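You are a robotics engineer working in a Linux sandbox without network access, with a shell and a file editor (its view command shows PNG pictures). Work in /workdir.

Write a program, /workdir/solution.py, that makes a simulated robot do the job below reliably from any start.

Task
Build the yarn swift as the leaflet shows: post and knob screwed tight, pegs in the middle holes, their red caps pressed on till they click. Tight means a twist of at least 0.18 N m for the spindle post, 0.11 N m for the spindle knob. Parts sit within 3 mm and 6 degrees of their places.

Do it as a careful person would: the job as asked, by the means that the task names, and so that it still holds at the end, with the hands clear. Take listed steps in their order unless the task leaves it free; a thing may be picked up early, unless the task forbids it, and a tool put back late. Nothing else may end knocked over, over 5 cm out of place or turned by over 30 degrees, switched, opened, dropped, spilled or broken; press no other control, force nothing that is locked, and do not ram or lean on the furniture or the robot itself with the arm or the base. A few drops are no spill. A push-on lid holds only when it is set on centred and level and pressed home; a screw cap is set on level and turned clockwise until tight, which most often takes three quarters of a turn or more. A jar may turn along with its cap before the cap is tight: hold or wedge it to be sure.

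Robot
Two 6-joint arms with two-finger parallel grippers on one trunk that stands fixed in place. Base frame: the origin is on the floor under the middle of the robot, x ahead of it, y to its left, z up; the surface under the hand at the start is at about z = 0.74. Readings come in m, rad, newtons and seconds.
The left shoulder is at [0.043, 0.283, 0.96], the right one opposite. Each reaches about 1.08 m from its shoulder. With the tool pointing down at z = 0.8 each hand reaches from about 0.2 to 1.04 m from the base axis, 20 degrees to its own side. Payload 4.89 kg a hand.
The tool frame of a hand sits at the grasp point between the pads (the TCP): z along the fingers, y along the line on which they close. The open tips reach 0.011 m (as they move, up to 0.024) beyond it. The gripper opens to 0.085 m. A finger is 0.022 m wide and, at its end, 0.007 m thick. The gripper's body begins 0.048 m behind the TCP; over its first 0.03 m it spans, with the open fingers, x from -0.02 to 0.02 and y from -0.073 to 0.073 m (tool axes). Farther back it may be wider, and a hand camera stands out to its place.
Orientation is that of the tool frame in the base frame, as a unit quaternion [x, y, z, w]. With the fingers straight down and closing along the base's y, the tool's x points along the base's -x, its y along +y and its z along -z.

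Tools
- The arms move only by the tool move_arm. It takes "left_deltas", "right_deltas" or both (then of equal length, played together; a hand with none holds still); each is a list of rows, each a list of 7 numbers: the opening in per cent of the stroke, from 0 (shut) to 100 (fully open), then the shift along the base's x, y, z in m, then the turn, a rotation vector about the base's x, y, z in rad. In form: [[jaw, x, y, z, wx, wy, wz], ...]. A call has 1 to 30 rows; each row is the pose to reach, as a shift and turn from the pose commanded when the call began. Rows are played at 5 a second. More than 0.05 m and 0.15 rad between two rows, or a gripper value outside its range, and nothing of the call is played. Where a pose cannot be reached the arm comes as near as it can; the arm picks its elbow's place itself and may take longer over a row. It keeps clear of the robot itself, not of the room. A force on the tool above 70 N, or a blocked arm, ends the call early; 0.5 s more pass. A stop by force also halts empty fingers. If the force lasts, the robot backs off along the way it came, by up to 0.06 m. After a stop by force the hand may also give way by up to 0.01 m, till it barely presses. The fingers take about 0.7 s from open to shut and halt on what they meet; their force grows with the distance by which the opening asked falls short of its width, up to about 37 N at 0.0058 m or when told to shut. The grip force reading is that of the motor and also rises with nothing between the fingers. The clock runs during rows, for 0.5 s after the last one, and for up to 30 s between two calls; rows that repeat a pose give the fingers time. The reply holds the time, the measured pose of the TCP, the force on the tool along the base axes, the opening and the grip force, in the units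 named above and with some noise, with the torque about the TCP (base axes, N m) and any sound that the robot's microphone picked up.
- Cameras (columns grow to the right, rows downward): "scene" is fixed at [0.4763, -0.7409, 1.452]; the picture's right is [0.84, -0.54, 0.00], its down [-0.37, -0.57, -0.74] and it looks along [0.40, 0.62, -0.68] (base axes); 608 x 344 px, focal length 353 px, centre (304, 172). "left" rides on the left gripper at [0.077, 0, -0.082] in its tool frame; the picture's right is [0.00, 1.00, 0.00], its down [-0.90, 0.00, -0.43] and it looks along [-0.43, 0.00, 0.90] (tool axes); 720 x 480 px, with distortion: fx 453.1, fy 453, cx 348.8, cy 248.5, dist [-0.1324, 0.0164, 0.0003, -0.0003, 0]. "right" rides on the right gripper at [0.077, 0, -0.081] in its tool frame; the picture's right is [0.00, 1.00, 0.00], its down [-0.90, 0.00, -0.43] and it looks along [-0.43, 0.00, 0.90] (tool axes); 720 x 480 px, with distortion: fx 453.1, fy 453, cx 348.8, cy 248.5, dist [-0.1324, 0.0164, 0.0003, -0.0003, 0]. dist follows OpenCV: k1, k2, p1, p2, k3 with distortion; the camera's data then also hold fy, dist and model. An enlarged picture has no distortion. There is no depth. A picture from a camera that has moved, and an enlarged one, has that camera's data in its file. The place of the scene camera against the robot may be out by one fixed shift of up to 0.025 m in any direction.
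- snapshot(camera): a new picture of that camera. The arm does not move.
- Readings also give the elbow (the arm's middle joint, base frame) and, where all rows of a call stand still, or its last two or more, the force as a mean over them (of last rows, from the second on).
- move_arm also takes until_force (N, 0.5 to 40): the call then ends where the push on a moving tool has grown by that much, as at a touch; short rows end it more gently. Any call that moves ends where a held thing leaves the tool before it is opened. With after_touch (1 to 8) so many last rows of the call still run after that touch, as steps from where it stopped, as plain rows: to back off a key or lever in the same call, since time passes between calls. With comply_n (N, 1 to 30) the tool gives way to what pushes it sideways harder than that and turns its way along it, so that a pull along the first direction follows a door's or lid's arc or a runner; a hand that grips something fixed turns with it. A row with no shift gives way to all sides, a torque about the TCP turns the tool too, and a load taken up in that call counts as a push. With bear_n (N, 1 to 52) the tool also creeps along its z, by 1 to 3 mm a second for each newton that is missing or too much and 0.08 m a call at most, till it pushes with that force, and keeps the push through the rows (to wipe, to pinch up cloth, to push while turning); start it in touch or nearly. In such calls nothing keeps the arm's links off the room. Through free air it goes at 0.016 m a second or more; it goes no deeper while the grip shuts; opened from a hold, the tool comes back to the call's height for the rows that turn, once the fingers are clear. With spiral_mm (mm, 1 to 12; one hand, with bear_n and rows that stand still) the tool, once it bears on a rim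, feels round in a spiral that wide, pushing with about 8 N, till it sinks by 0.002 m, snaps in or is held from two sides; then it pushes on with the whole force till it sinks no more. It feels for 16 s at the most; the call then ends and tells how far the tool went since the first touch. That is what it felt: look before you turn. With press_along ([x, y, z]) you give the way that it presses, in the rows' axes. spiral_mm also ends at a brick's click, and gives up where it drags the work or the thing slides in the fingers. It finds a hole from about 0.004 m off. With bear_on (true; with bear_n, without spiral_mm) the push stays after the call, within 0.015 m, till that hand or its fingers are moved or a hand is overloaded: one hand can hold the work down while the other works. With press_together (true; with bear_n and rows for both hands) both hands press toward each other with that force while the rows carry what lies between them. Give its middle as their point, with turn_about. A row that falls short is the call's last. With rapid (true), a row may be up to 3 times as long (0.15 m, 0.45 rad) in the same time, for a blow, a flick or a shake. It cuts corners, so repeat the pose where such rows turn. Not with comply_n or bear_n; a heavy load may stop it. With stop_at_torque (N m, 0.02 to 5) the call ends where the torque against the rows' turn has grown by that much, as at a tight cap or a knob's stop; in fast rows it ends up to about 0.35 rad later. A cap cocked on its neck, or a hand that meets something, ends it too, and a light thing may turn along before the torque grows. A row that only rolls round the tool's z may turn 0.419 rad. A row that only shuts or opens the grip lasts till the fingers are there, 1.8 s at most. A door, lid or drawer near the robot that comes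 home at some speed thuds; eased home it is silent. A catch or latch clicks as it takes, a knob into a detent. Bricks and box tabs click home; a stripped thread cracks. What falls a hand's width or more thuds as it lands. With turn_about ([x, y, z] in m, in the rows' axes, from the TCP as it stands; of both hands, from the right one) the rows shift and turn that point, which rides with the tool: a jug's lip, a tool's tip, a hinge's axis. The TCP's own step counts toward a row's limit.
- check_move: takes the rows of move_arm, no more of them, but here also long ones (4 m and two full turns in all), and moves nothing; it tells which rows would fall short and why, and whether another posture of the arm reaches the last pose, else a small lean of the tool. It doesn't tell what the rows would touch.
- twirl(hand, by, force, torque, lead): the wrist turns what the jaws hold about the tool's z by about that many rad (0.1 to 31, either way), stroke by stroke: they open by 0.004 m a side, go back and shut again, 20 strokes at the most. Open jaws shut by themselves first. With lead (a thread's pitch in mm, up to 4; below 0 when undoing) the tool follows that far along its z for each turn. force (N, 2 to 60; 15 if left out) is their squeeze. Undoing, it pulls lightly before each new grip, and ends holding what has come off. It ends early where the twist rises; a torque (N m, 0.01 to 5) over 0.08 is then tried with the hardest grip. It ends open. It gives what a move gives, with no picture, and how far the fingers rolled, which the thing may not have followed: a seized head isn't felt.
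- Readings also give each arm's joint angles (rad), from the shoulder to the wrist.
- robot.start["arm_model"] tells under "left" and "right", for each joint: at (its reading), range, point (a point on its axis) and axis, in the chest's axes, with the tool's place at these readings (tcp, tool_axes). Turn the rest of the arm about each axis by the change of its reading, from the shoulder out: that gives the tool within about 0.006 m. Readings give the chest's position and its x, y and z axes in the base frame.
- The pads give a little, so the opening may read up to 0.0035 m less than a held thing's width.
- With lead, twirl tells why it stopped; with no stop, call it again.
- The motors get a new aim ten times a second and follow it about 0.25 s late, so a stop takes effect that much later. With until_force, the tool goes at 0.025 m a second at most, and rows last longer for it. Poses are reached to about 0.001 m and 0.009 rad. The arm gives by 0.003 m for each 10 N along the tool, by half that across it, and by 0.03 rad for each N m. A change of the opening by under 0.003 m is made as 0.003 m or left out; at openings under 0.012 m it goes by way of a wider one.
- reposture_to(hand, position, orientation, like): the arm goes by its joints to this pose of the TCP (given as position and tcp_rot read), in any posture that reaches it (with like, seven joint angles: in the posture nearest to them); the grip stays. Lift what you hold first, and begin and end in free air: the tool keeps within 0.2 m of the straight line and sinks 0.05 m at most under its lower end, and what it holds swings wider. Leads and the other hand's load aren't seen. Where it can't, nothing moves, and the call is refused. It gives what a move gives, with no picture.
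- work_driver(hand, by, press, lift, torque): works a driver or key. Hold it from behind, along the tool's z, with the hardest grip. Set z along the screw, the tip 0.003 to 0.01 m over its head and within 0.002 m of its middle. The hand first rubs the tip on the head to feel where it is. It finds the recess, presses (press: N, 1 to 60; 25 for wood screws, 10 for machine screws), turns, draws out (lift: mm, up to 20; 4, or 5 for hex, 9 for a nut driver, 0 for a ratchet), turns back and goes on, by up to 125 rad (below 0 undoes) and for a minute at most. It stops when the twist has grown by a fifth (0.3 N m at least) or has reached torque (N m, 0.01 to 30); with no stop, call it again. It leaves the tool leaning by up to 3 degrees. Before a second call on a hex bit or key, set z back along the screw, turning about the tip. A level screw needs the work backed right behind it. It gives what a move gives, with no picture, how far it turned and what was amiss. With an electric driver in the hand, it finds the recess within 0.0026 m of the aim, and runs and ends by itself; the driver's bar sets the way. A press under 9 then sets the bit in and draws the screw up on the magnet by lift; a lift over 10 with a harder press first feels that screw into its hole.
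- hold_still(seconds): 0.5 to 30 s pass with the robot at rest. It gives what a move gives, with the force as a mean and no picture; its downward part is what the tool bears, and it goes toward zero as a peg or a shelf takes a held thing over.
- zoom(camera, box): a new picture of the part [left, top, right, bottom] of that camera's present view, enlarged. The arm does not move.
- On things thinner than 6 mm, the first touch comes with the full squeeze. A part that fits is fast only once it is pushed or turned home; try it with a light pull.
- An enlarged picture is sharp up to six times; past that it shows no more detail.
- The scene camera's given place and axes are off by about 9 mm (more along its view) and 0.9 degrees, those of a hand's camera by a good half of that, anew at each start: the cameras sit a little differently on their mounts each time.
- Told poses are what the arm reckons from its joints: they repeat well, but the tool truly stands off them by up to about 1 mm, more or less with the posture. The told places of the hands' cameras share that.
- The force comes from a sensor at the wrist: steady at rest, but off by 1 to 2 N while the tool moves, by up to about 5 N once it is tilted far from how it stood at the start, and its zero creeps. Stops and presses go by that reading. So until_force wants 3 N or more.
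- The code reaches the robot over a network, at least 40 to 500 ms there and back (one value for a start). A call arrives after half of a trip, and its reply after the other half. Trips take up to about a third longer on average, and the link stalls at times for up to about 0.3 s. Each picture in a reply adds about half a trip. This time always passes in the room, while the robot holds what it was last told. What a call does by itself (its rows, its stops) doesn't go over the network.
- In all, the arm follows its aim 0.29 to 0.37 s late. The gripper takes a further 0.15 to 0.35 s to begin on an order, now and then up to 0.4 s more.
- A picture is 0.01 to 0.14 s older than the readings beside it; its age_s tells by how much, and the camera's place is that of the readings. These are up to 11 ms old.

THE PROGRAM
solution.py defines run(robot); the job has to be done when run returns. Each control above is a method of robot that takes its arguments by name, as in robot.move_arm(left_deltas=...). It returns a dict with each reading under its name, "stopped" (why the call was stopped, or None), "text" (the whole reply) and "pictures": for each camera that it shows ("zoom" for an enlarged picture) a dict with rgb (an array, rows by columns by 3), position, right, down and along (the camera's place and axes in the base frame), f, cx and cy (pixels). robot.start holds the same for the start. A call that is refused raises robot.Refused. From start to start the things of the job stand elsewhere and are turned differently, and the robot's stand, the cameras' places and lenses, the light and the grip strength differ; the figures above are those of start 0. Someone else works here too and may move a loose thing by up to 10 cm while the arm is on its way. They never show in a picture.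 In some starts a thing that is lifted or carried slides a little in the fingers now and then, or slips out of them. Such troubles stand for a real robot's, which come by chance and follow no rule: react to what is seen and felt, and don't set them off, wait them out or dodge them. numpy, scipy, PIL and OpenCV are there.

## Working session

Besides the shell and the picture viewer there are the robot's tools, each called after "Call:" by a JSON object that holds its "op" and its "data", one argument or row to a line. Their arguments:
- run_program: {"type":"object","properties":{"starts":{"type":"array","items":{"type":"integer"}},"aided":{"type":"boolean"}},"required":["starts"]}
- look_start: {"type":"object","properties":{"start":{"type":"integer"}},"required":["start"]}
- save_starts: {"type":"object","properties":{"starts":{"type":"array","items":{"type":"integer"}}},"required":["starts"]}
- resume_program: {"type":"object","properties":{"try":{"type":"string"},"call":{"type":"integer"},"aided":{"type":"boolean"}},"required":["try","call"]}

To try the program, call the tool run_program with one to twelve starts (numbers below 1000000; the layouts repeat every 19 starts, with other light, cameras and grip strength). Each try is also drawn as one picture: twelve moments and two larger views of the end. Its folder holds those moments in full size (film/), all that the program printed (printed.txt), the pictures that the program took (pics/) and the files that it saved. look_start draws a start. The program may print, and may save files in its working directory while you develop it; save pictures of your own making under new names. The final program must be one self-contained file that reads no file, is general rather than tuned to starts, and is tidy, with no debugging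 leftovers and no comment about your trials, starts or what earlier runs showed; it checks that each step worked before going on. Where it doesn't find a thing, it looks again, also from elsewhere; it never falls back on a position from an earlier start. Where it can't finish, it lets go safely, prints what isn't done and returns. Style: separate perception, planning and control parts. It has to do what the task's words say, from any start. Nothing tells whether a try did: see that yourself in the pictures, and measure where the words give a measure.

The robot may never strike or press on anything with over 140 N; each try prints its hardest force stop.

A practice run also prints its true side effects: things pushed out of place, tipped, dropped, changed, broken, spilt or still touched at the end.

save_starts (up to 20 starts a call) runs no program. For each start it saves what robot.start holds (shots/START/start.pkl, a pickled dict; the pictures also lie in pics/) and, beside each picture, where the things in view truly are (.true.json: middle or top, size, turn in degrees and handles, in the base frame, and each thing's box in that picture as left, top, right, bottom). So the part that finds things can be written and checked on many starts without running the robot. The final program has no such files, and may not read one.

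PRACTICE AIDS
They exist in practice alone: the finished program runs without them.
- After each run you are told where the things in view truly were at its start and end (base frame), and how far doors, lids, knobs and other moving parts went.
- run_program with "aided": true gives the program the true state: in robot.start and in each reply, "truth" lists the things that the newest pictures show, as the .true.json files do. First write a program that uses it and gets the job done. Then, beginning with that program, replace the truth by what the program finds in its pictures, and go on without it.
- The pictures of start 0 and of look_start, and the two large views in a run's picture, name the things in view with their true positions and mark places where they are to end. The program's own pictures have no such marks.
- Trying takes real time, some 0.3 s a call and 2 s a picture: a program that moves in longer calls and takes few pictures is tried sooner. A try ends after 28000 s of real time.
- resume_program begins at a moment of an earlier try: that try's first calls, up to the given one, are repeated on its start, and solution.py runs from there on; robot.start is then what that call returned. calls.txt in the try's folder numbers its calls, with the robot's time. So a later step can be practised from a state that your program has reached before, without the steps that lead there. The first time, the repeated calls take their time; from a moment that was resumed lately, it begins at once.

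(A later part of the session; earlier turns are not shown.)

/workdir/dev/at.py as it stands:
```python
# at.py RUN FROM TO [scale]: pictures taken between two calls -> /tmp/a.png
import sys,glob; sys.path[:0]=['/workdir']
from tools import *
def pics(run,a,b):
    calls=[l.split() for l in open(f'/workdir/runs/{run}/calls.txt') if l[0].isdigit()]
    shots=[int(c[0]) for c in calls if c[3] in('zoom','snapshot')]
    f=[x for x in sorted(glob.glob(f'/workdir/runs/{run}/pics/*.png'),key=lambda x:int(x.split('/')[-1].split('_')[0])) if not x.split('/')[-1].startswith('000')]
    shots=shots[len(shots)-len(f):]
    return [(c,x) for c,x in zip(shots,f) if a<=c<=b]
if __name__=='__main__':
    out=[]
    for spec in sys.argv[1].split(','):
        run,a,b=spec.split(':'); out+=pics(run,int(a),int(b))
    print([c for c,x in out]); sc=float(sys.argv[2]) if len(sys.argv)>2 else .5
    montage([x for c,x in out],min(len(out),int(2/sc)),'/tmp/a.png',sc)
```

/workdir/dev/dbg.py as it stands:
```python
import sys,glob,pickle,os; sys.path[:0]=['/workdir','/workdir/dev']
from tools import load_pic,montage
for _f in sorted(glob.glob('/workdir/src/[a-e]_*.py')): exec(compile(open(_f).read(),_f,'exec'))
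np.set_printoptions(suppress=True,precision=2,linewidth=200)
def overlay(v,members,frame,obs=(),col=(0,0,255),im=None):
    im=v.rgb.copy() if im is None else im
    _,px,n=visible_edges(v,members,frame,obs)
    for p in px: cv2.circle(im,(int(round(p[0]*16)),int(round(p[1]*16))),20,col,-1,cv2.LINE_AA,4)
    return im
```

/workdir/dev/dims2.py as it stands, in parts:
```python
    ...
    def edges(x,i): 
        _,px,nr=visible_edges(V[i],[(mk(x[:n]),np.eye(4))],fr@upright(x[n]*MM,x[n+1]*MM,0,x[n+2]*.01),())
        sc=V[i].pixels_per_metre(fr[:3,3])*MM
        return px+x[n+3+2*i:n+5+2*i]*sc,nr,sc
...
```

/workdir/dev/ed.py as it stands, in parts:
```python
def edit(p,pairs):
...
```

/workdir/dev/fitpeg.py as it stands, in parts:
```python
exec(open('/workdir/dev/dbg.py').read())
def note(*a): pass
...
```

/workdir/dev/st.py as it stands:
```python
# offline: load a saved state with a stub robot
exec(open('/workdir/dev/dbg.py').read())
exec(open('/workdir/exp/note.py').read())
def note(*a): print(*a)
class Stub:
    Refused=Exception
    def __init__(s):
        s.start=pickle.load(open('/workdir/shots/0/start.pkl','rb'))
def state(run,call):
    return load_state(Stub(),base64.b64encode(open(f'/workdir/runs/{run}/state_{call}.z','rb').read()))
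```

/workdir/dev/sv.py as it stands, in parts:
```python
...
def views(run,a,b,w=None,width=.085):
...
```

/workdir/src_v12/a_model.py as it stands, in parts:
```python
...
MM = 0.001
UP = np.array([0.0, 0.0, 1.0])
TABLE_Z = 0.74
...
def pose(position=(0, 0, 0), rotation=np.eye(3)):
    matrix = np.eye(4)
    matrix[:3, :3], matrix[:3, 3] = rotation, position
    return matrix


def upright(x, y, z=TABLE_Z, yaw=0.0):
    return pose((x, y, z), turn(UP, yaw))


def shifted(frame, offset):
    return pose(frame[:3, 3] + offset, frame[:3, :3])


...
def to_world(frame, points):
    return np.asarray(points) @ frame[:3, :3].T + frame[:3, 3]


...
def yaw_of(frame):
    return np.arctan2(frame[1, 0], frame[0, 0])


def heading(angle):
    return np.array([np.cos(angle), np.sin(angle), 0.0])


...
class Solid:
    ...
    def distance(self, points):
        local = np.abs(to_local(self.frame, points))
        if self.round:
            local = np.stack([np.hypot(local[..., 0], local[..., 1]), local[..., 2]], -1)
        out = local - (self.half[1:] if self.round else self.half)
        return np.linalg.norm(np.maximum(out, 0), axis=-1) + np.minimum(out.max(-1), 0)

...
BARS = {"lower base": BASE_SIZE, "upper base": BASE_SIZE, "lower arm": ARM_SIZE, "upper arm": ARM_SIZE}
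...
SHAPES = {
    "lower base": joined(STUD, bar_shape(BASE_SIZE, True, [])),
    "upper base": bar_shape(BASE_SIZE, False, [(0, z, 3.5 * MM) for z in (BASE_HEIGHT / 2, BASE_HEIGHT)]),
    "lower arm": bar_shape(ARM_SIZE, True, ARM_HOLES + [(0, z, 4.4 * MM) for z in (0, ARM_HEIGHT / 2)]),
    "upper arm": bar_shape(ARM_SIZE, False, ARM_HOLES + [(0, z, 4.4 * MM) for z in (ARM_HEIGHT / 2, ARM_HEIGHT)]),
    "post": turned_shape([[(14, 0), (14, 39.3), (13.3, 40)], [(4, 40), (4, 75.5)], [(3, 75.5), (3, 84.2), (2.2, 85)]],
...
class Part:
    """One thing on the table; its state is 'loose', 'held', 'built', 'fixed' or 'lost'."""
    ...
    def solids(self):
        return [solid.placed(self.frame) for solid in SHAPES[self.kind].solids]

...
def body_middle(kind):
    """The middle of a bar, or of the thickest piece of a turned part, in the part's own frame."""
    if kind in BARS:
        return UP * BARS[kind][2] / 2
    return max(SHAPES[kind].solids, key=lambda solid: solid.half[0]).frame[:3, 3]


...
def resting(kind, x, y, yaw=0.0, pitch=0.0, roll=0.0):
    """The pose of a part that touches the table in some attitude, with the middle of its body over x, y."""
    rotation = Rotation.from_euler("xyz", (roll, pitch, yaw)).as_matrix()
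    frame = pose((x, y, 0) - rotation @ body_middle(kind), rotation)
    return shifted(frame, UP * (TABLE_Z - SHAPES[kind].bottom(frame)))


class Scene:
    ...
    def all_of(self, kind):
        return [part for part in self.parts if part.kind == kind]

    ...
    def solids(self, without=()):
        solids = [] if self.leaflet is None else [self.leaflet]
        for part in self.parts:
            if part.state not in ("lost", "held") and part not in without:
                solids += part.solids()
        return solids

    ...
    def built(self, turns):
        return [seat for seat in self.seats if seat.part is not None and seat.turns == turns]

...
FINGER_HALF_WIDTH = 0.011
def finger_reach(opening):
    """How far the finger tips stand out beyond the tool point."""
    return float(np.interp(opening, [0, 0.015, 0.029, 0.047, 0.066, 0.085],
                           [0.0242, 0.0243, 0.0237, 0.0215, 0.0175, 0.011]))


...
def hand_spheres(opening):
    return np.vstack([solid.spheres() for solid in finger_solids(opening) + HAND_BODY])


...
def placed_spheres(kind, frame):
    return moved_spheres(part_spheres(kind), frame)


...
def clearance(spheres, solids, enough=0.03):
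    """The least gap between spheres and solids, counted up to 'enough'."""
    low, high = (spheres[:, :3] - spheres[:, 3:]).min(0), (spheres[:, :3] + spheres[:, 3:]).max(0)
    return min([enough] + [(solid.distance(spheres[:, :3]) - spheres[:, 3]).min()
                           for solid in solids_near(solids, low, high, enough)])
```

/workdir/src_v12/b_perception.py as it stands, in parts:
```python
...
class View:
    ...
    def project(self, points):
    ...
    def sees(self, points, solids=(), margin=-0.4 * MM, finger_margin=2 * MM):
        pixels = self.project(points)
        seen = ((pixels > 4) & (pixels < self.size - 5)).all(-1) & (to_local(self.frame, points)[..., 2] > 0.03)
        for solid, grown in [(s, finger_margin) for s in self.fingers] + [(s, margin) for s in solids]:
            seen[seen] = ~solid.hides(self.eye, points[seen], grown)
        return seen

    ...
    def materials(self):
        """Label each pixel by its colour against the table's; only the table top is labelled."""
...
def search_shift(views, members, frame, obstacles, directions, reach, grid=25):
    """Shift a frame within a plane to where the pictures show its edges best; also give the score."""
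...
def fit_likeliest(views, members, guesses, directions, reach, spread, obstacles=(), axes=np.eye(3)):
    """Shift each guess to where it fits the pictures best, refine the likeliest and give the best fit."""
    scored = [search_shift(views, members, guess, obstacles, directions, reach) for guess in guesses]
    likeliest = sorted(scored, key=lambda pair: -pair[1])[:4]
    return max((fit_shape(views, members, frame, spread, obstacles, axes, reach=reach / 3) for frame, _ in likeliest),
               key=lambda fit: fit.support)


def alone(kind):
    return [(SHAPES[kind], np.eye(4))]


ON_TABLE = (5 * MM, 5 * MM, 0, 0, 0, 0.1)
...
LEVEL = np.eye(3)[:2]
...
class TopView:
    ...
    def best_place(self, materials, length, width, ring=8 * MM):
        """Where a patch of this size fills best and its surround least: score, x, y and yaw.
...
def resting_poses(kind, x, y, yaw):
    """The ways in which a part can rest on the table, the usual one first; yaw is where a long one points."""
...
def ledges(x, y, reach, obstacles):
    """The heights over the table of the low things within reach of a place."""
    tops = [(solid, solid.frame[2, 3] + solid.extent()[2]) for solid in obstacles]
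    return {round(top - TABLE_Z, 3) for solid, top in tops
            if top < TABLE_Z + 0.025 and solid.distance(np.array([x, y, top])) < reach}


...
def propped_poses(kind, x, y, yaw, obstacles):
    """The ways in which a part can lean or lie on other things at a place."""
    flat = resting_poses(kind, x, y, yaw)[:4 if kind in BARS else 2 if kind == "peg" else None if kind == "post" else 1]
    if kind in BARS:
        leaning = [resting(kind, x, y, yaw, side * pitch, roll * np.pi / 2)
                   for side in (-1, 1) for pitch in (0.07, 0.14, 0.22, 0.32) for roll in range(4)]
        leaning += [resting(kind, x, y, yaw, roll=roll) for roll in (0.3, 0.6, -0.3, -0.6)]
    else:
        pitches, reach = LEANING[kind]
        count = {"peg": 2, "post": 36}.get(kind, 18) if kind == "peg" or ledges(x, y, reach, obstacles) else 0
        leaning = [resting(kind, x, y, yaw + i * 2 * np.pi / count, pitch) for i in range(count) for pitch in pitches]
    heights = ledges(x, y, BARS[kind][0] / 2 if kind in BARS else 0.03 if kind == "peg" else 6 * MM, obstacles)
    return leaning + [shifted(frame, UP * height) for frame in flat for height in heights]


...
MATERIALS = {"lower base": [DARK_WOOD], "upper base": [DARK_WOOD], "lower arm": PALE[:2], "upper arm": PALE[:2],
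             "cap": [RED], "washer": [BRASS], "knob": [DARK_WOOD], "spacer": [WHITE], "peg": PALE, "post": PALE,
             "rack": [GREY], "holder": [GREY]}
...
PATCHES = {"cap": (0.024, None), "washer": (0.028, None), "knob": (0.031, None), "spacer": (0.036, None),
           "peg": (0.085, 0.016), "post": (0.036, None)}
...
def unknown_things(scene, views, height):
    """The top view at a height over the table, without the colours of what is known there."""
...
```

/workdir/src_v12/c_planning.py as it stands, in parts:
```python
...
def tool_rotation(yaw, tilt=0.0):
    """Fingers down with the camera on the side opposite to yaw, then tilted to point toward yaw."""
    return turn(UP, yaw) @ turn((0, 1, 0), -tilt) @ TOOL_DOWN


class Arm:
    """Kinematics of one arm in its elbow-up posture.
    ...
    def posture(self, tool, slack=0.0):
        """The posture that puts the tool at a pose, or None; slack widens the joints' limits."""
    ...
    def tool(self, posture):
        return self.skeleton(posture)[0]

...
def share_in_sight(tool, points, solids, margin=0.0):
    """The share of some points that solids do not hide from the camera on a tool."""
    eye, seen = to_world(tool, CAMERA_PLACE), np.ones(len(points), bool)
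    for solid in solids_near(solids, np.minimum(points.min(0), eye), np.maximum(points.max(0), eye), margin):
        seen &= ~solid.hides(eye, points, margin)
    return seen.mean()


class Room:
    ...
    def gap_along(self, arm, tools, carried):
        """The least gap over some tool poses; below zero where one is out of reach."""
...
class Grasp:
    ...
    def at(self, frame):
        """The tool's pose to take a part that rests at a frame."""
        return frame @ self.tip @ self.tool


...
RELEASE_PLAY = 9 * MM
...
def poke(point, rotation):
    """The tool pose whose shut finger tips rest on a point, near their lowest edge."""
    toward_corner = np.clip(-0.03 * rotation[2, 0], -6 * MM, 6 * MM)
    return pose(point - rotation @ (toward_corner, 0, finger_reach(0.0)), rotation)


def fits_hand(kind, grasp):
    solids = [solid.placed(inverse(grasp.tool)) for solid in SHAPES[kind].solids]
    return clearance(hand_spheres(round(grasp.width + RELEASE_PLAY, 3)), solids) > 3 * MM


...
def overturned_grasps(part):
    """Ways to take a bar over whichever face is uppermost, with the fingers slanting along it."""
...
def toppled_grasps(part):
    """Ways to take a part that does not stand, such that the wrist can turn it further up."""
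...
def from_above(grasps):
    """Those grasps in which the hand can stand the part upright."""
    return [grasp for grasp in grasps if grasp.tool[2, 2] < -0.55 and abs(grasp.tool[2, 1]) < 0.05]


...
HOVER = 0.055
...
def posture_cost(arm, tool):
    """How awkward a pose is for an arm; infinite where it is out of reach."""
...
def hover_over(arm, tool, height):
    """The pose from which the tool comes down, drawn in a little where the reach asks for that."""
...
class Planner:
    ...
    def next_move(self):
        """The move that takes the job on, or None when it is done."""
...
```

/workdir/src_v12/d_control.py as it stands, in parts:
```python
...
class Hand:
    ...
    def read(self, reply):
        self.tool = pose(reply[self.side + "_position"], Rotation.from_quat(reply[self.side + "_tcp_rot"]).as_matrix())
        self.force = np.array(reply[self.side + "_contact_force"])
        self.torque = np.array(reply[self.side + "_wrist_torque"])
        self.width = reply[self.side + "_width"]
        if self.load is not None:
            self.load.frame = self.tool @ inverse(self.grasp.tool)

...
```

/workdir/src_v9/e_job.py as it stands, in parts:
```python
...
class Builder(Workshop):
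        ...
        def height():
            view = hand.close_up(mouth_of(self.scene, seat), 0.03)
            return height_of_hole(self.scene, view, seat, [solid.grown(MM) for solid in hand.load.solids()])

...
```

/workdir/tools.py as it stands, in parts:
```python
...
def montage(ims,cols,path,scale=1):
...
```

```bash
cd /workdir && sed -n '215,455p' src/c_planning.py
```

```text
    tip: np.ndarray = field(default_factory=pose)       # how the part tips as leaning fingers shut on it
    drop: float = 0.0       # from how high over its goal the part may be let go

    def at(self, frame):
        """The tool's pose to take a part that rests at a frame."""
        return frame @ self.tip @ self.tool


# Width between the pads, height of the grip's middle, and lowest height of the finger tips.
GRIPS = {"lower base": (BASE_WIDTH, 0.012, 0.003), "upper base": (BASE_WIDTH, 0.012, 0.003),
         "lower arm": (ARM_WIDTH, 0.010, 0.002), "upper arm": (ARM_WIDTH, 0.010, 0.002),
         "post": (0.028, 0.033, 0.024), "washer": (0.028, 0.0015, -0.005), "spacer": (0.036, 0.006, 0.0015),
         "knob": (0.030, 0.016, 0.008), "peg": (0.015, 0.048, 0.036), "cap": (0.024, 0.010, 0.001)}
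TILTS = (0.0, 0.15, -0.15, 0.3, -0.3)
WIDE_TILTS = TILTS + (0.45, -0.45, 0.6, -0.6, 0.72)
RIGHTING_TILTS = (-0.8, -0.55, -0.3, 0.0, 0.3, 0.6, 0.7, 0.8, 0.9, 1.0)
LEANS = (0.0, 0.1, -0.1, 0.2, -0.2)
BAR_OFFSETS = (0.038, -0.038, 0.055, -0.055)
FAR_OFFSETS = BAR_OFFSETS + (0.085, -0.085)
RELEASE_PLAY = 9 * MM


def pinch(point, yaw, tilt, width, lowest, off_middle=6 * MM):
    """The tool pose whose pads close on a point while their corners stay above a height."""
    rotation = tool_rotation(yaw, tilt)
    toward_corner = np.clip(0.012 * tilt, -off_middle, off_middle)
    spare = point[2] - lowest - (FINGER_HALF_WIDTH - abs(toward_corner)) * abs(np.sin(tilt))
    depth = min(spare / np.cos(tilt), 0.014)
    return pose(point - rotation @ (toward_corner, 0, finger_reach(width) - depth), rotation)


def poke(point, rotation):
    """The tool pose whose shut finger tips rest on a point, near their lowest edge."""
    toward_corner = np.clip(-0.03 * rotation[2, 0], -6 * MM, 6 * MM)
    return pose(point - rotation @ (toward_corner, 0, finger_reach(0.0)), rotation)


def fits_hand(kind, grasp):
    solids = [solid.placed(inverse(grasp.tool)) for solid in SHAPES[kind].solids]
    return clearance(hand_spheres(round(grasp.width + RELEASE_PLAY, 3)), solids) > 3 * MM


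def twins(kind, frame):
    """Poses in which a part looks the same as in the given one."""
    count = 2 if kind in BARS else 24
    return [frame @ upright(0, 0, 0, yaw) for yaw in np.arange(count) * 2 * np.pi / count]


@functools.lru_cache(maxsize=None)
def upright_grasps(kind, tilts, offsets=(0.0,), leans=(0.0,), floor=-1.0):
    """Ways to take a part that stands as it should, with the finger tips above a floor.

    An offset puts a bar's middle toward the camera; a lean tips the bar over one of its long edges.
    """
    width, height, lowest = GRIPS[kind]
    grasps = []
    for tilt, offset, lean, play in itertools.product(tilts, offsets, leans, (0.016, RELEASE_PLAY)):
        cost = 2 * abs(tilt) + 12 * abs(offset) + 8 * abs(lean) + 0.4 * (offset < 0) + 0.3 * (play < 0.012)
        tool = pinch(np.array([offset, 0, height + 0.013 * abs(lean)]), 0, tilt, width,
                     max(lowest, floor) + 0.013 * abs(lean))
        edge = pose((0, -np.sign(lean) * width / 2, 0))
        tip = edge @ pose(rotation=turn((1, 0, 0), lean)) @ inverse(edge)
        if fits_hand(kind, Grasp(tool, width, width + play, cost)):
            grasps += [Grasp(twin @ tool, width, width + play, cost, twin @ tip @ inverse(twin))
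                       for twin in twins(kind, np.eye(4))]
    return grasps


def overturned_grasps(part):
    """Ways to take a bar over whichever face is uppermost, with the fingers slanting along it."""
    quarters = round(np.arctan2(part.frame[2, 1], part.frame[2, 2]) / (np.pi / 2))
    width, height = BARS[part.kind][1:3][::-1 if quarters % 2 else 1]
    level = pose(body_middle(part.kind), turn((1, 0, 0), -quarters * np.pi / 2))
    grasps = []
    for tilt, offset, depth in itertools.product((0.6, -0.6, 0.3, -0.3), FAR_OFFSETS, (0.016, 0.011, 0.008)):
        tool = pinch(np.array([offset, 0, (height - depth) / 2]), 0, tilt, width, height / 2 - depth)
        cost = 12 * abs(offset) - abs(tilt) - 100 * depth + 2.2
        grasps += [Grasp(twin @ tool, width, width + 0.012, cost) for twin in twins(part.kind, level)]
    return [grasp for grasp in grasps if fits_hand(part.kind, grasp)]


def toppled_grasps(part):
    """Ways to take a part that does not stand, such that the wrist can turn it further up."""
    if part.kind in BARS:
        return overturned_grasps(part)
    width, height, _ = GRIPS[part.kind]
    heights = {"post": (0.024,), "peg": (height, 0.068, 0.008)}.get(part.kind, (height,))
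    askew = {"cap": (0, 0.5, -0.5, 1.0, -1.0), "knob": (0, 0.45, -0.45)}.get(part.kind, (0,))
    toward_foot = np.arctan2(-part.frame[1, 2], -part.frame[0, 2])
    yaws = toward_foot + (np.arange(6) * np.pi / 6 if part.frame[2, 2] < -0.98 else np.array(askew))
    ground, squat = part.ground(), part.kind not in ("post", "peg")
    lowest, off_middle, drop = (MM, 0.0, 4 * MM) if squat else (2 * MM, 6 * MM, 0.0)
    grasps = []
    for z, yaw, tilt, flip, play in itertools.product(heights, yaws, RIGHTING_TILTS, (1, -1), (0.02, RELEASE_PLAY)):
        point = to_world(part.frame, UP * z)
        point[2] = max(point[2], ground + 0.013 * squat)
        tool = pinch(point, yaw + np.pi * (flip < 0), flip * tilt, width, ground + lowest, off_middle)
        tool = inverse(part.frame) @ tool
        cost = 0.5 * (play < 0.012) + 2 * abs(tool[2, 1]) + 40 * abs(z - heights[0])
        grasps.append(Grasp(tool, width, width + play, cost, drop=drop))
    return [grasp for grasp in grasps if fits_hand(part.kind, grasp)]


def from_above(grasps):
    """Those grasps in which the hand can stand the part upright."""
    return [grasp for grasp in grasps if grasp.tool[2, 2] < -0.55 and abs(grasp.tool[2, 1]) < 0.05]


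def stands(part):
    return part.frame[2, 2] > 0.95


def floor_under(part):
    """How low the finger tips may go at an upright part; only a washer on its holder has room below it."""
    return -1.0 if abs(part.frame[2, 3] - TABLE_Z - HOLDER_SEAT) < 1.5 * MM else 0.8 * MM


def grasps_to_seat(part):
    """Grasps that are exact enough to put a part into the swift with."""
    if not stands(part):
        return []
    if part.kind == "lower base":
        return grasps_to_table(part)
    if part.kind in BARS:
        return upright_grasps(part.kind, TILTS, BAR_OFFSETS)
    return upright_grasps(part.kind, TILTS[:1] if part.kind in TWISTS else TILTS, floor=floor_under(part))


def grasps_to_table(part):
    """Grasps that are good for carrying a part; a bar gives too little hold in the middle of an open notch."""
    if not stands(part):
        return toppled_grasps(part)
    if part.kind in BARS:
        shoulder = BARS[part.kind][3] / 2
        middle = (shoulder, -shoulder) if part.kind.startswith("lower") else (0.0,)
        offsets = FAR_OFFSETS if part.ground() > TABLE_Z + 3 * MM else BAR_OFFSETS
        return upright_grasps(part.kind, WIDE_TILTS, middle + offsets, LEANS)
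    return upright_grasps(part.kind, WIDE_TILTS, floor=floor_under(part))


def grasps_to_tow(part):
    """Grasps by which a part of the swift pulls all of it along; the post is taken by the tip of its spindle."""
    if part.kind != "post":
        return upright_grasps(part.kind, TILTS, BAR_OFFSETS if part.kind in BARS else (0.0,))
    return [Grasp(twin @ pinch(UP * 0.082, 0, tilt, 6 * MM, 0.077), 6 * MM, 0.022, 2 * abs(tilt))
            for tilt in TILTS for twin in twins(part.kind, np.eye(4))]


def pushes(part, direction):
    """Poses of the shut fingers just behind a part, from which they push it along a heading."""
    point = np.append(to_world(part.frame, body_middle(part.kind))[:2], part.ground() + 0.01)
    spheres, grasps = hand_spheres(0.0), []
    for yaw, tilt, aside in itertools.product((np.pi, np.pi / 2, -np.pi / 2), (0.0, 0.3, -0.3, 0.6, -0.6), (0, 1, -1)):
        behind = point + 7 * MM * aside * heading(direction + np.pi / 2)
        tool = pinch(behind, direction + yaw, tilt, 0.0, point[2] - 8 * MM)
        while clearance(moved_spheres(spheres, tool), part.solids()) < 4 * MM:
            tool = shifted(tool, -3 * MM * heading(direction))
        grasps.append(Grasp(inverse(part.frame) @ tool, 0.0, 0.0, 2 * abs(tilt) + abs(aside) + 0.3 * (yaw != np.pi)))
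    return grasps


def grasps_to_drag(part):
    offsets = (BARS[part.kind][0] / 2 - 0.015) * np.array([0.5, 0.75, 1, -0.5, -0.75, -1])
    return upright_grasps(part.kind, (0.0, 0.3, -0.3, 0.6, -0.6), tuple(offsets), LEANS + (0.3, -0.3))


# --------------------------------------------------------------------------------------
# Picking and placing
# --------------------------------------------------------------------------------------

HOVER = 0.055
LEAST_GAP = 2.5 * MM


def posture_cost(arm, tool):
    """How awkward a pose is for an arm; infinite where it is out of reach."""
    posture = arm.posture(tool)
    if posture is None:
        return np.inf
    _, _, elbow, _, lean, roll = np.abs(posture)
    return 0.15 * roll + 0.3 * lean + 1.5 * max(0, 0.75 - elbow) + max(0, roll - 2.6)


def hover_over(arm, tool, height):
    """The pose from which the tool comes down, drawn in a little where the reach asks for that."""
    hover = shifted(tool, UP * height)
    for _ in range(3):
        if arm.posture(hover) is None:
            hover = shifted(hover, -4 * MM * heading(arm.bearing(tool[:3, 3])))
    return hover


def drawn_back(tool):
    return shifted(tool, -0.05 * tool[:3, 2])


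def viewpoint(arm, point, distance, aside=0.0, tilt=0.0, twist=np.eye(3)):
    """A pose from which the hand's camera sees a point, as upright as the arm's reach allows; or None."""
    for slant in np.arange(0, 0.8, 0.1):
        rotation = tool_rotation(arm.bearing(point), slant + tilt) @ twist
        tool = pose(point - rotation @ (0.02, aside, distance), rotation)
        if posture_cost(arm, tool) < 0.6:
            return tool
    return None


def seat_viewpoint(arm, room, over, mouth, kind, grasp):
    """A pose beside the one over a seat, from which the camera sees its mouth past the fingers and their load."""
    def share_seen(look):
        return share_in_sight(look, marks, [solid.placed(look) for solid in held], 2 * MM)

    held = [solid.placed(inverse(grasp.tool)) for solid in SHAPES[kind].solids] + finger_solids(grasp.width)
    carried = np.vstack([hand_spheres(round(grasp.width, 3)), placed_spheres(kind, inverse(grasp.tool))])
    marks = mouth + np.array(list(itertools.product((-4 * MM, 4 * MM), repeat=3)))
    sideways = [(0, y, 0) for y in (0.06, -0.06, 0.09, -0.09, 0.04, -0.04)]
    asides = sideways if kind in BARS else [(-0.03, 0, 0), (-0.015, 0, 0)]
    looks = [shifted(over, over[:3, :3] @ aside * (1, 1, 0)) for aside in asides]
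    free = [look for look in looks if room.gap_along(arm, [look, over], carried) > 5 * MM]
    return max(free, key=share_seen, default=over)


def line_between(start, end, step, angle=0.08):
    """Poses on the straight way from one to another, with both ends."""
    change = change_between(start, end)
    count = int(max(np.linalg.norm(change[:3]) / step, np.linalg.norm(change[3:]) / angle)) + 1
    return [changed(start, change * share) for share in np.linspace(0, 1, count + 1)]


def path_cost(arm, room, tools, opening):
    gap = room.gap_along(arm, tools, hand_spheres(round(opening, 3)))
    return 60 * max(0.0, 0.015 - gap) if gap > LEAST_GAP else np.inf


def descent_cost(arm, room, tool, opening, height, load=np.empty((0, 4))):
    """The cost of coming down to a pose and of leaving it; load gives spheres in the tool frame."""
    hover = hover_over(arm, tool, height)
    cost = path_cost(arm, room, line_between(tool, hover, 0.02), opening)
    return cost if cost < np.inf and room.open_above(arm, hover, hand_spheres(round(opening, 3)), load) else np.inf


def picks(arms, room, part, grasps, lifted=True, in_sight=0.55):
```

```bash
cd /workdir && python3 - <<'E'
import sys; sys.path[:0]=['/workdir','/workdir/dev']
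from at import pics
from tools import *
import cv2,numpy as np
sel=[]
for s,a,b in ((1,840,858),(2,820,842),(7,587,609),(12,316,338)):
    p=[x for c,x in pics(f'058_start{s}',a,b) if 'zoom' not in x]
    L=[x for x in p if 'left' in x]; R=[x for x in p if 'right' in x]
    sel+=[R[2] if s==1 else R[3], L[2] if s==1 else L[3]]
montage(sel,2,'/tmp/a.png',0.85)
E
```

```text
(no output)
```

View /tmp/a.png

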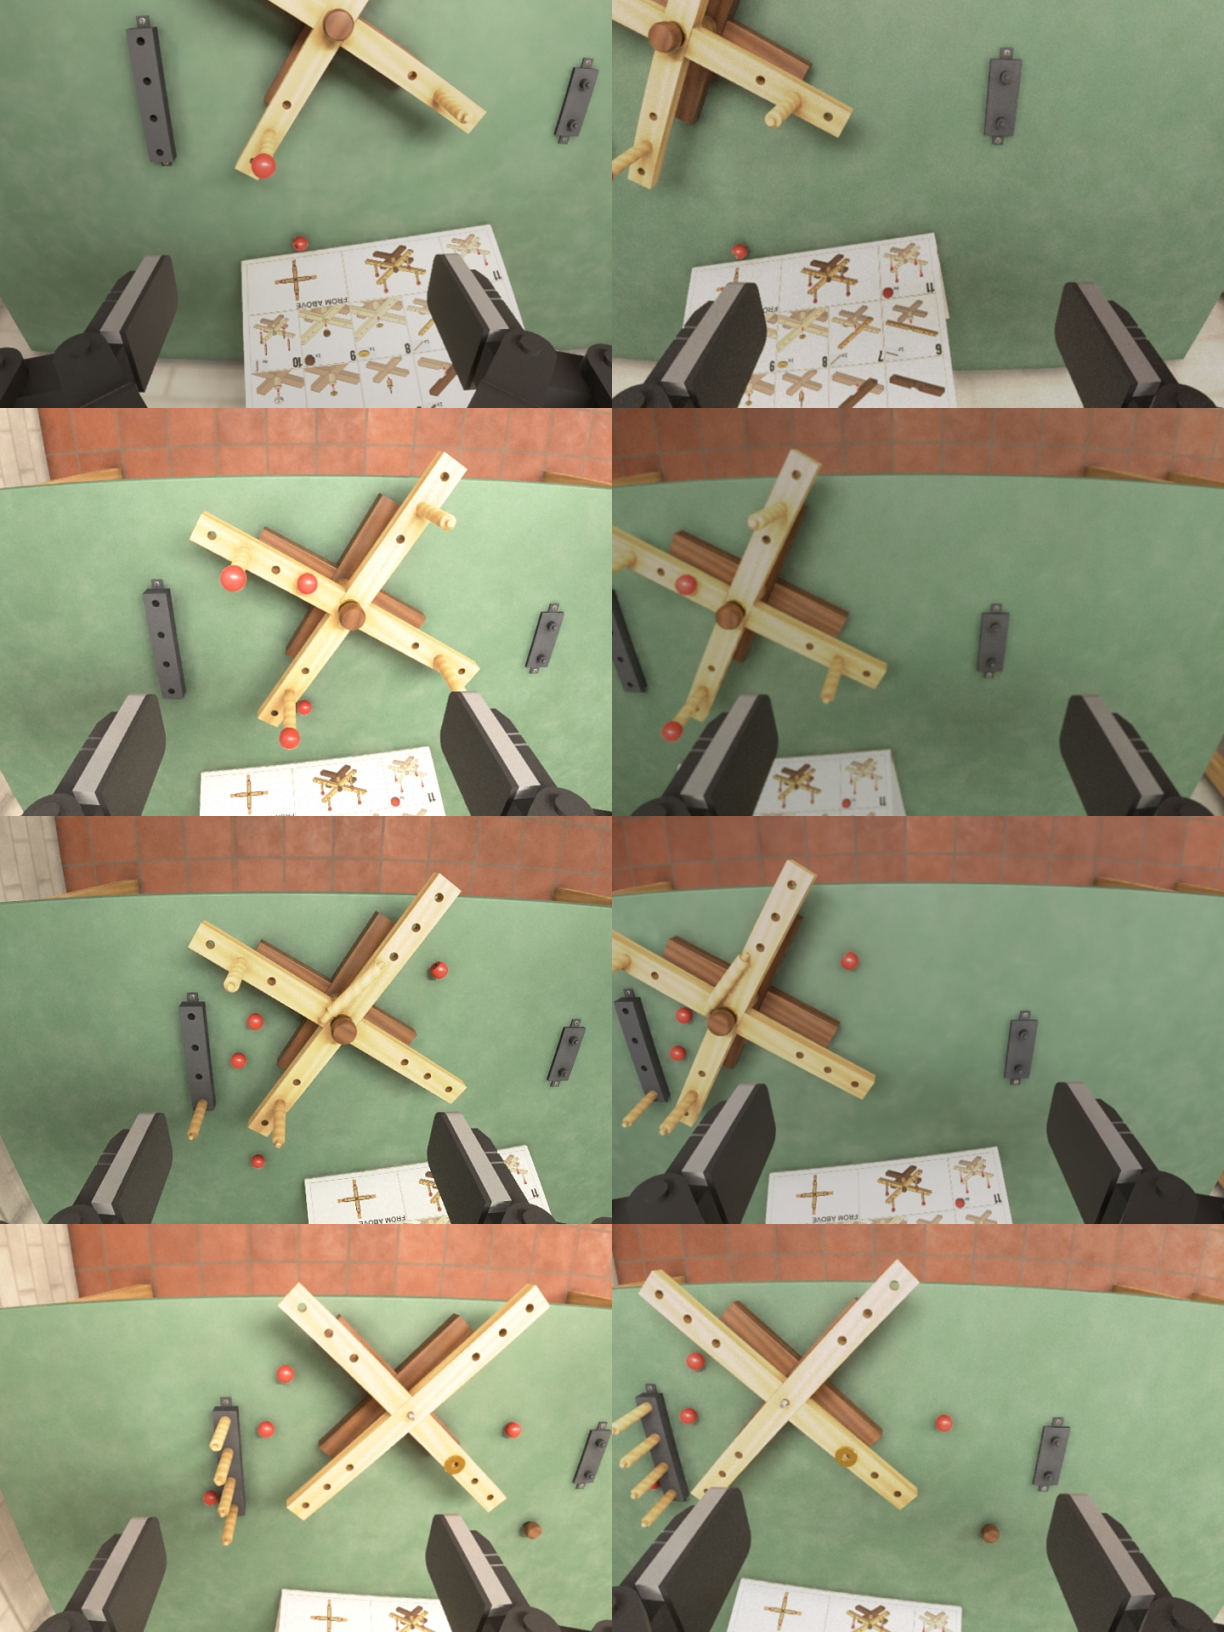

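```bash
cd /workdir && cat > /tmp/t.py <<'E'
exec(open('/workdir/dev/sv.py').read())
w=state('058_start13',242); vs=views('058_start13',243,263,w); sc=w.scene
for h in (0.016,0.03):
    top=unknown_things(sc,vs,h); r=top.best_place(MATERIALS['spacer'],*PATCHES['spacer']); print(h,np.round(r,3),ledges(r[1],r[2],6*MM,sc.solids()))
    for z in (0,0.022):
        f=fit_likeliest(vs,alone('spacer'),[upright(r[1],r[2],TABLE_Z+z)],LEVEL,.012,ON_TABLE,sc.solids()); print(z,f.frame[:3,3]*1000,f.support,f.count,clearance(placed_spheres('spacer',f.frame),sc.solids()))
    g=propped_poses('spacer',r[1],r[2],r[3],sc.solids()); print(len(g))
    s=[search_shift(vs,alone('spacer'),x,sc.solids(),LEVEL,.012)[1] for x in g]; print(np.round(s,2))
w=state('058_start1',838); sc=w.scene; P=w.planner
cap=[p for p in sc.all_of('cap') if p.state=='loose'][0]; print(cap.frame.round(3), sc.leaflet.distance(cap.frame[:3,3]))
g=toppled_grasps(cap); print(len(g),len(from_above(g)))
room=P.room([cap])
for arm in P.arms:
    ok=[x for x in g if posture_cost(arm,x.at(cap.frame))<np.inf]; print('reach',len(ok))
    for x in ok:
        t=x.at(cap.frame); hv=hover_over(arm,t,HOVER)
        print(t[:3,2].round(2),t[:3,1].round(2),arm.posture(hv) is not None,round(share_in_sight(hv,placed_spheres('cap',cap.frame)[:,:3],room.solids),2),round(room.gap_along(arm,[t],hand_spheres(round(x.opening,3)))*1000,1))
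E
python3 /tmp/t.py
```

```text
0.016 [0.33 0.79 0.02 0.  ] set()
0 [789.14  21.8  740.  ] 0.22598870056497175 177 -0.010000000000000054
0.022 [784.52  11.3  762.  ] 0.7027027027027027 259 3.469446951953614e-18
72
[0.13 0.14 0.15 0.16 0.13 0.14 0.14 0.14 0.13 0.14 0.13 0.15 0.13 0.14 0.14 0.14 0.13 0.15 0.15 0.13 0.14 0.16 0.18 0.11 0.14 0.16 0.17 0.12 0.13 0.16 0.16 0.14 0.13 0.17 0.17 0.15 0.14 0.17 0.17
 0.16 0.14 0.17 0.19 0.16 0.14 0.19 0.19 0.18 0.13 0.18 0.19 0.19 0.13 0.19 0.18 0.19 0.13 0.17 0.18 0.15 0.13 0.16 0.17 0.15 0.13 0.15 0.16 0.13 0.12 0.15 0.14 0.14]
0.03 [0.93 0.79 0.01 0.  ] {np.float64(0.022), np.float64(0.011)}
0 [790.74   5.33 740.  ] 0.41237113402061853 97 -0.010000000000000054
0.022 [784.52  11.29 762.  ] 0.7027027027027027 259 3.469446951953614e-18
74
[0.18 0.2  0.19 0.14 0.18 0.19 0.2  0.14 0.18 0.18 0.2  0.16 0.18 0.18 0.18 0.15 0.19 0.18 0.18 0.15 0.18 0.19 0.2  0.19 0.2  0.2  0.21 0.21 0.2  0.21 0.21 0.21 0.2  0.21 0.23 0.22 0.2  0.22 0.23
 0.23 0.19 0.22 0.23 0.22 0.2  0.22 0.23 0.22 0.2  0.23 0.25 0.23 0.19 0.22 0.25 0.23 0.19 0.2  0.21 0.16 0.19 0.19 0.2  0.16 0.19 0.17 0.19 0.14 0.18 0.19 0.17 0.16 0.34 0.21]
[[ 0.13 -0.99 -0.1   1.07]
 [-0.78 -0.17  0.61 -0.14]
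 [-0.61  0.   -0.79  0.76]
 [ 0.    0.    0.    1.  ]] 0.03231424726723378
40 0
reach 0
reach 0
```

```bash
cd /workdir && python3 - <<'E'
exec(open('/workdir/dev/ed.py').read())
edit('src/c_planning.py',[
('''    """Ways to take a part that does not stand, such that the wrist can turn it further up."""
    if part.kind in BARS:
        return overturned_grasps(part)
''','''    """Ways to take a part that does not stand, such that the wrist can turn it further up.

    A cap is a ball but for its underside, so the pads may meet it askew.
    """
    if part.kind in BARS:
        return overturned_grasps(part)
'''),
('''{"cap": (0, 0.5, -0.5, 1.0, -1.0), "knob": (0, 0.45, -0.45)}''','''{"cap": np.arange(-3, 5) * np.pi / 8, "knob": (0, 0.45, -0.45)}'''),
('''        grasps.append(Grasp(tool, width, width + play, cost, drop=drop))
    return [grasp for grasp in grasps if fits_hand(part.kind, grasp)]
''','''        grasps.append(Grasp(tool, width, width + play, cost, drop=drop))
    return [grasp for grasp in grasps
            if (abs(grasp.tool[2, 1]) < 0.75 if part.kind == "cap" else fits_hand(part.kind, grasp))]
'''),
])
E
cat > /tmp/t.py <<'E'
exec(open('/workdir/dev/sv.py').read())
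for k,p in (('knob',np.pi/2),('knob',1.3),('cap',np.pi/2),('cap',2.4)):
    g=toppled_grasps(Part(k,resting(k,.7,0,0,p),'loose')); print(k,len(g),len(from_above(g)))
w=state('058_start1',838); sc=w.scene; P=w.planner
cap=[p for p in sc.all_of('cap') if p.state=='loose'][0]
g=toppled_grasps(cap); print(len(g),len(from_above(g)))
room=P.room([cap])
for arm in P.arms:
    ok=[x for x in g if posture_cost(arm,x.at(cap.frame))<np.inf]; print('reach',len(ok))
    for x in ok[::2]:
        t=x.at(cap.frame); hv=hover_over(arm,t,HOVER)
        print(t[:3,2].round(2),t[:3,1].round(2),arm.posture(hv) is not None,round(share_in_sight(hv,placed_spheres('cap',cap.frame)[:,:3],room.solids),2),round(room.gap_along(arm,[t],hand_spheres(round(x.opening,3)))*1000,1))
t=time.time(); m=P.next_move(); print(time.time()-t,m.part.kind,m.cost,m.goal.round(2),m.drag is not None)
E
python3 /tmp/t.py; cat dev/sim.py; grep -B7 'washer could not' runs/058_start2/log.txt runs/058_start17/log.txt -h | cut -c1-150; grep -h -A1 'found? washer\|touched' runs/058_start2/log.txt | cut -c1-150
```

```text
knob 40 20
knob 40 20
cap 200 20
cap 320 0
320 0
reach 0
reach 20
[ 0.61  0.38 -0.7 ] [ 0.53 -0.85  0.  ] True 1.0 4.5
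[ 0.61  0.38 -0.7 ] [-0.53  0.85 -0.  ] True 1.0 4.5
[ 0.76 -0.18 -0.62] [ 0.22  0.97 -0.  ] True 1.0 -1000.0
[ 0.76 -0.18 -0.62] [-0.22 -0.97  0.  ] True 1.0 -47.7
[ 0.82 -0.19 -0.54] [ 0.22  0.97 -0.  ] True 1.0 -1000.0
[ 0.82 -0.19 -0.54] [-0.22 -0.97  0.  ] True 1.0 -53.0
[ 0.64  0.11 -0.76] [-0.17  0.99 -0.  ] True 1.0 -50.0
[ 0.71  0.12 -0.7 ] [-0.17  0.99 -0.  ] True 1.0 -54.2
[ 0.77  0.13 -0.62] [-0.17  0.99 -0.  ] True 1.0 -1000.0
[ 0.83  0.14 -0.54] [-0.17  0.99 -0.  ] True 1.0 -1000.0
6.296149492263794 lower arm 2.4178329367716502 [[ 0.14 -0.99  0.    0.73]
 [ 0.99  0.14  0.   -0.1 ]
 [ 0.    0.    1.    0.81]
 [ 0.    0.    0.    1.  ]] True
# planning-only continuation from a saved state: sim.py RUN:CALL ...
exec(open('/workdir/dev/sv.py').read())
from draw import draw
def play(P,limit=30,until=None):
    s=P.scene; out=[]
    for _ in range(limit):
        t=time.time()
        try: m=P.next_move()
        except Trouble as e: out.append('!!'+str(e)); return False,out
        if m is None: return True,out
        built=m.part.state=='built'; tl=lambda fr,g:round(float(np.arccos(np.clip(-(fr@g.tool)[2,2],-1,1))),1); dt=time.time()-t; dt=f' {dt:.0f}s' if dt>8 else ''
        if m.drag and built and m.seat.turns: s.move_swift(s.base,m.goal@inverse(m.seat.place)); out.append('spin'+dt)
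        elif m.drag and built: o=(m.goal-m.part.frame)[:3,3]; s.shift_swift(o); out.append(f'TOW({m.part.kind} {o[:2].round(2)}){dt}')
        elif built:
            m.seat.fast=True
            if m.partner: m.partner.seat.fast=True
            elif m.part.kind=='cap': out.append('SINGLE')
        elif m.seat:
            s.fill(m.seat,m.part); m.seat.fast=m.part.kind!='cap'
            if m.part is until: out.append('seat'+dt); return True,out
            if m.cost>3: out.append(f'({m.part.kind} {m.cost:.1f})')
        else:
            out.append(f'{m.part.kind} {("drag" if m.grasp.width else "NUDGE"+str((m.goal-m.part.frame)[:2,3].round(2))) if m.drag else "hand" if m.partner else "by"} {tl(m.part.frame,m.grasp)}>{tl(m.goal,m.grasp)}{dt}')
            m.part.frame=(m.partner or m).goal
    return False,out+['!!LOOP']
def job(spec):
    run,c=spec.split(':'); w=state(run,int(c)); t=time.time(); ok,out=play(w.planner)
    print(spec,ok,f'{time.time()-t:.0f}s',' | '.join(out),flush=True)
if __name__=='__main__' and 'sim.py' in sys.argv[0]:
    from multiprocessing import Pool
    with Pool(2) as Q: Q.map(job,sys.argv[1:],1)
379 survey lost []
379 STATE 867
379 PICK washer seat right 0.6 2.53 [ 0.95 -0.09  0.74] [ 0.14  1.35  0.4   0.12  0.28 -1.16]
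381 inspect washer [-0.16  0.18  0.  ] 0.939 82
383  down None [ 0.23 -0.14  0.27]
384  touched -2.233 [0.6 0.2 0.4]
385   STOPPED stopped in row 2 (right hand): the held thing left the tool; the commanded pose is now the measured one
386 TROUBLE the washer could not be gripped
--
407 survey lost []
407 STATE 931
407 PICK washer by right 0.9 3.023 [ 0.96 -0.09  0.74] [0.1  1.32 0.51 0.17 0.42 1.97]
409 inspect washer [-0.47  0.72  0.  ] 0.883 94
411  down None [ 0.07  0.15 -0.16]
412  touched -2.164 [1.  0.3 0.8]
413   STOPPED stopped in row 2 (right hand): the held thing left the tool; the commanded pose is now the measured one
414 TROUBLE the washer could not be gripped
--
435  found? washer [ 0.97 -0.09  0.74] [0. 0. 1.] 0.818 176
435 survey lost []
435 STATE 997
435 PICK washer by right 0.9 3.576 [ 0.97 -0.09  0.74] [ 0.1   1.36  0.42  0.17  0.42 -1.18]
437 inspect washer [0.16 0.5  0.  ] 0.936 94
439  down None [-0.39 -0.26 -0.46]
440  touched -2.064 [0.8 0.3 0.5]
442 TROUBLE the washer could not be gripped
--
463 survey lost []
463 STATE 1062
463 PICK washer seat right 0.6 2.674 [ 0.97 -0.09  0.74] [0.16 1.33 0.48 0.25 0.17 2.54]
466 inspect washer [-0.36  0.45  0.  ] 0.957 94
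468  down None [ 0.29 -0.41  0.37]
469  touched -2.533 [1.  0.3 0.3]
470   STOPPED stopped in row 2 (right hand): the held thing left the tool; the commanded pose is now the measured one
471 TROUBLE the washer could not be gripped
--
274 survey lost []
274 STATE 647
274 PICK washer seat left 0.3 0.617 [0.87 0.04 0.74] [-0.29  1.14  0.82  0.15  0.   -0.02]
278 inspect washer [ 0.42 -0.19  0.  ] 0.957 94
280  down None [-0.19  0.01 -0.02]
281  touched -2.62 [0.4 0.  1.1]
282   STOPPED stopped in row 2 (left hand): the held thing left the tool; the commanded pose is now the measured one
283 TROUBLE the washer could not be gripped
379  found? washer [ 0.95 -0.09  0.74] [0. 0. 1.] 0.753 150
379 survey lost []
--
384  touched -2.233 [0.6 0.2 0.4]
385   STOPPED stopped in row 2 (right hand): the held thing left the tool; the commanded pose is now the measured one
--
407  found? washer [ 0.96 -0.09  0.74] [0. 0. 1.] 0.789 166
407 survey lost []
--
412  touched -2.164 [1.  0.3 0.8]
413   STOPPED stopped in row 2 (right hand): the held thing left the tool; the commanded pose is now the measured one
--
435  found? washer [ 0.97 -0.09  0.74] [0. 0. 1.] 0.818 176
435 survey lost []
--
440  touched -2.064 [0.8 0.3 0.5]
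442 TROUBLE the washer could not be gripped
--
469  touched -2.533 [1.  0.3 0.3]
470   STOPPED stopped in row 2 (right hand): the held thing left the tool; the commanded pose is now the measured one
--
492  found? washer [ 0.98 -0.1   0.74] [0. 0. 1.] 0.813 182
492 survey lost []
--
497  touched -2.333 [0.2 0.5 0.3]
498  closed 26.9 [-0.6  0.7  3.4]
```

```bash
cd /workdir && python3 - <<'E'
import glob,numpy as np
exec(open('/workdir/dev/dbg.py').read())
for f in sorted(glob.glob('/workdir/runs/0[45]*/log.txt')):
    L=[l.replace('[',' ').replace(']',' ').split() for l in open(f)]
    for i,w in enumerate(L):
        if len(w)>1 and w[1]=='PICK': p=w
        if len(w)>1 and w[1]=='touched':
            q=np.array(p[-6:],float); t=Arm(p[4]).tool(q)
            nxt=[x for x in L[i+1:i+3] if x[1] in('closed','TROUBLE')]
            print(f[14:25],p[3],p[5],'z',p[9],'tilt %.2f'%np.arccos(-t[2,2]),'xz %.2f'%t[2,0],w[2],w[3:],' '.join(nxt[0][1:]))
E
```

```text
054_start8/ seat 0.0 z 0.76 tilt 0.01 xz 0.01 0.327 ['0.7', '-0.4', '1.'] closed 27.3 -0.4 -0.8 3.6
058_start1/ seat 0.0 z 0.76 tilt 0.00 xz 0.00 -2.16 ['0.5', '-0.2', '0.8'] closed 27.7 1.6 -0.2 3.
058_start10 seat 0.0 z 0.74 tilt 0.00 xz 0.00 -2.843 ['0.', '0.1', '1.6'] closed 28.1 -0.4 -0.3 4.1
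058_start17 seat 0.3 z 0.74 tilt 0.15 xz -0.15 -2.62 ['0.4', '0.', '1.1'] TROUBLE the washer could not be gripped
058_start17 seat 0.0 z 0.74 tilt 0.00 xz 0.00 -2.443 ['0.5', '0.', '1.7'] closed 27.4 0.7 0.5 4.2
058_start2/ seat 0.6 z 0.74 tilt 0.30 xz -0.30 -2.233 ['0.6', '0.2', '0.4'] TROUBLE the washer could not be gripped
058_start2/ by 0.9 z 0.74 tilt 0.45 xz 0.44 -2.164 ['1.', '0.3', '0.8'] TROUBLE the washer could not be gripped
058_start2/ by 0.9 z 0.74 tilt 0.45 xz -0.44 -2.064 ['0.8', '0.3', '0.5'] TROUBLE the washer could not be gripped
058_start2/ seat 0.6 z 0.74 tilt 0.30 xz 0.30 -2.533 ['1.', '0.3', '0.3'] TROUBLE the washer could not be gripped
058_start2/ seat 0.6 z 0.74 tilt 0.30 xz -0.29 -2.333 ['0.2', '0.5', '0.3'] closed 26.9 -0.6 0.7 3.4
```

```bash
cd /workdir && python3 - <<'E'
exec(open('/workdir/dev/ed.py').read())
edit('src/c_planning.py',[
(('def pinch(','def poke('),'''def pinch(point, yaw, tilt, width, lowest, off_middle=7 * MM):
    """The tool pose whose pads close on a point while their corners stay above a height.

    Tilted pads take the point nearer to their lower corner, the more so where it lies low.
    """
    rotation, slope = tool_rotation(yaw, tilt), abs(np.sin(tilt)) + 1e-9
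    aside = min(max(0.012 * min(abs(tilt), 0.5), FINGER_HALF_WIDTH - (point[2] - lowest) / slope), off_middle)
    depth = min((point[2] - lowest - (FINGER_HALF_WIDTH - aside) * slope) / np.cos(tilt), 0.014)
    return pose(point - rotation @ (np.sign(tilt) * aside, 0, finger_reach(width) - depth), rotation)


'''),
('''    grasps = []
    for tilt, offset, lean, play in itertools.product(tilts, offsets, leans, (0.016, RELEASE_PLAY)):
        cost = 2 * abs(tilt) + 12 * abs(offset) + 8 * abs(lean) + 0.4 * (offset < 0) + 0.3 * (play < 0.012)
        tool = pinch(np.array([offset, 0, height + 0.013 * abs(lean)]), 0, tilt, width,
                     max(lowest, floor) + 0.013 * abs(lean))
''','''    grasps, lowest = [], max(lowest, floor)
    per_tilt = 2 if height > lowest + MM else 8
    for tilt, offset, lean, play in itertools.product(tilts, offsets, leans, (0.016, RELEASE_PLAY)):
        cost = per_tilt * abs(tilt) + 12 * abs(offset) + 8 * abs(lean) + 0.4 * (offset < 0) + 0.3 * (play < 0.012)
        tool = pinch(np.array([offset, 0, height + 0.013 * abs(lean)]), 0, tilt, width, lowest + 0.013 * abs(lean))
'''),
('''    An offset puts a bar's middle toward the camera; a lean tips the bar over one of its long edges.
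''','''    An offset puts a bar's middle toward the camera; a lean tips the bar over one of its long edges.
    Tilted fingers easily miss what is thin and lies flat.
'''),
])
edit('src/b_perception.py',[
('0.03 if kind == "peg" else 6 * MM, obstacles)','0.03 if kind == "peg" else 0.015, obstacles)'),
])
E
cat > /tmp/t.py <<'E'
exec(open('/workdir/dev/sv.py').read())
def colour_share(views,kind,frame,solids):
    body = max(SHAPES[kind].solids, key=lambda solid: solid.half.prod())
    points = to_world(frame @ body.frame, [body.half * (0.6 * heading(angle) + 0.4 * UP) for angle in range(6)])
    labels = [view.materials()[y, x] for view in views for x, y in np.rint(view.project(points[view.sees(points, solids)])).astype(int)]
    return np.isin(labels, MATERIALS[kind]).sum()/(len(labels)+1e-9)
def job(a):
    run,c0,c1,kinds=a
    global note
    note=lambda *a:None
    w=state(run,c1); vs=[v for v in views(run,c0+1,c1,w) if v.lens.any()]; sc=w.scene; known=sc.solids()
    arms=[s.part for s in sc.built(True) if s.kind in BARS]
    for kind in kinds:
        t=time.time(); G=[]
        for arm in arms:
            for r in np.arange(-.19,.2,.01 if kind!='peg' else .02):
                x,y,z=to_world(arm.frame,(r,0,ARM_HEIGHT))
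                for p in resting_poses(kind,x,y,yaw_of(arm.frame))[:6 if kind=='peg' else 1]:
                    G.append(shifted(p,UP*(z-TABLE_Z)))
        G=[g for g in G if clearance(placed_spheres(kind,g),known)>-6*MM]
        n=len(G); sh=[colour_share(vs,kind,g,known) for g in G]; G=[g for g,s in zip(G,sh) if s>.3]
        if not G: print(run,kind,'none',max(sh)); continue
        f=fit_likeliest(vs,alone(kind),G,LEVEL,.012,ON_TABLE,known)
        print(run,len(vs),kind,n,len(G),to_world(f.frame,body_middle(kind)).round(3),f.frame[:3,2].round(2),round(f.support,2),f.count,round(colour_share(vs,kind,f.frame,known),2),'%.0fs'%(time.time()-t),flush=True)
from multiprocessing import Pool
K=('cap','peg','washer','knob')
with Pool(2) as Q: Q.map(job,[('058_start2',820,862,K),('058_start7',587,630,K),('058_start12',316,358,K),('058_start1',838,858,K)],1)
E
python3 /tmp/t.py; python3 dev/sim.py 058_start1:838 058_start1:812
```

```text
058_start2 18 cap 56 1 [ 0.7  -0.13  0.84] [0. 0. 1.] 0.82 157 0.7 2s
058_start2 18 peg 60 57 [ 0.69 -0.17  0.84] [-0.51 -0.86  0.  ] 0.33 426 1.0 7s
058_start7 cap none 0.0
058_start7 18 peg 120 111 [ 0.69 -0.06  0.84] [ 0.78 -0.63  0.  ] 0.35 456 1.0 12s
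058_start7 washer none 0.14285714285034012
058_start7 knob none 0.2399999999904
058_start1 cap none 0.0
058_start1 8 peg 60 60 [ 0.69 -0.07  0.84] [ 0.87 -0.5   0.  ] 0.36 310 0.92 4s
058_start2 washer none 0.05555555555246913
058_start2 knob none 0.299999999985
058_start12 cap none 0.0
058_start12 18 peg 188 175 [ 0.6  -0.1   0.84] [-0.68 -0.73  0.  ] 0.36 377 1.0 18s
058_start12 18 washer 78 4 [0.79 0.07 0.83] [0. 0. 1.] 0.7 407 0.91 3s
058_start1 washer none 0.06666666666222222
058_start1 knob none 0.16666666665277777
058_start12 knob none 0.11111111110493826
058_start1:812 True 5s spin | cap by 0.7>0.7 | spin
058_start1:838 True 17s spin | cap by 0.8>1.1 | spin | cap by 0.7>0.9
```

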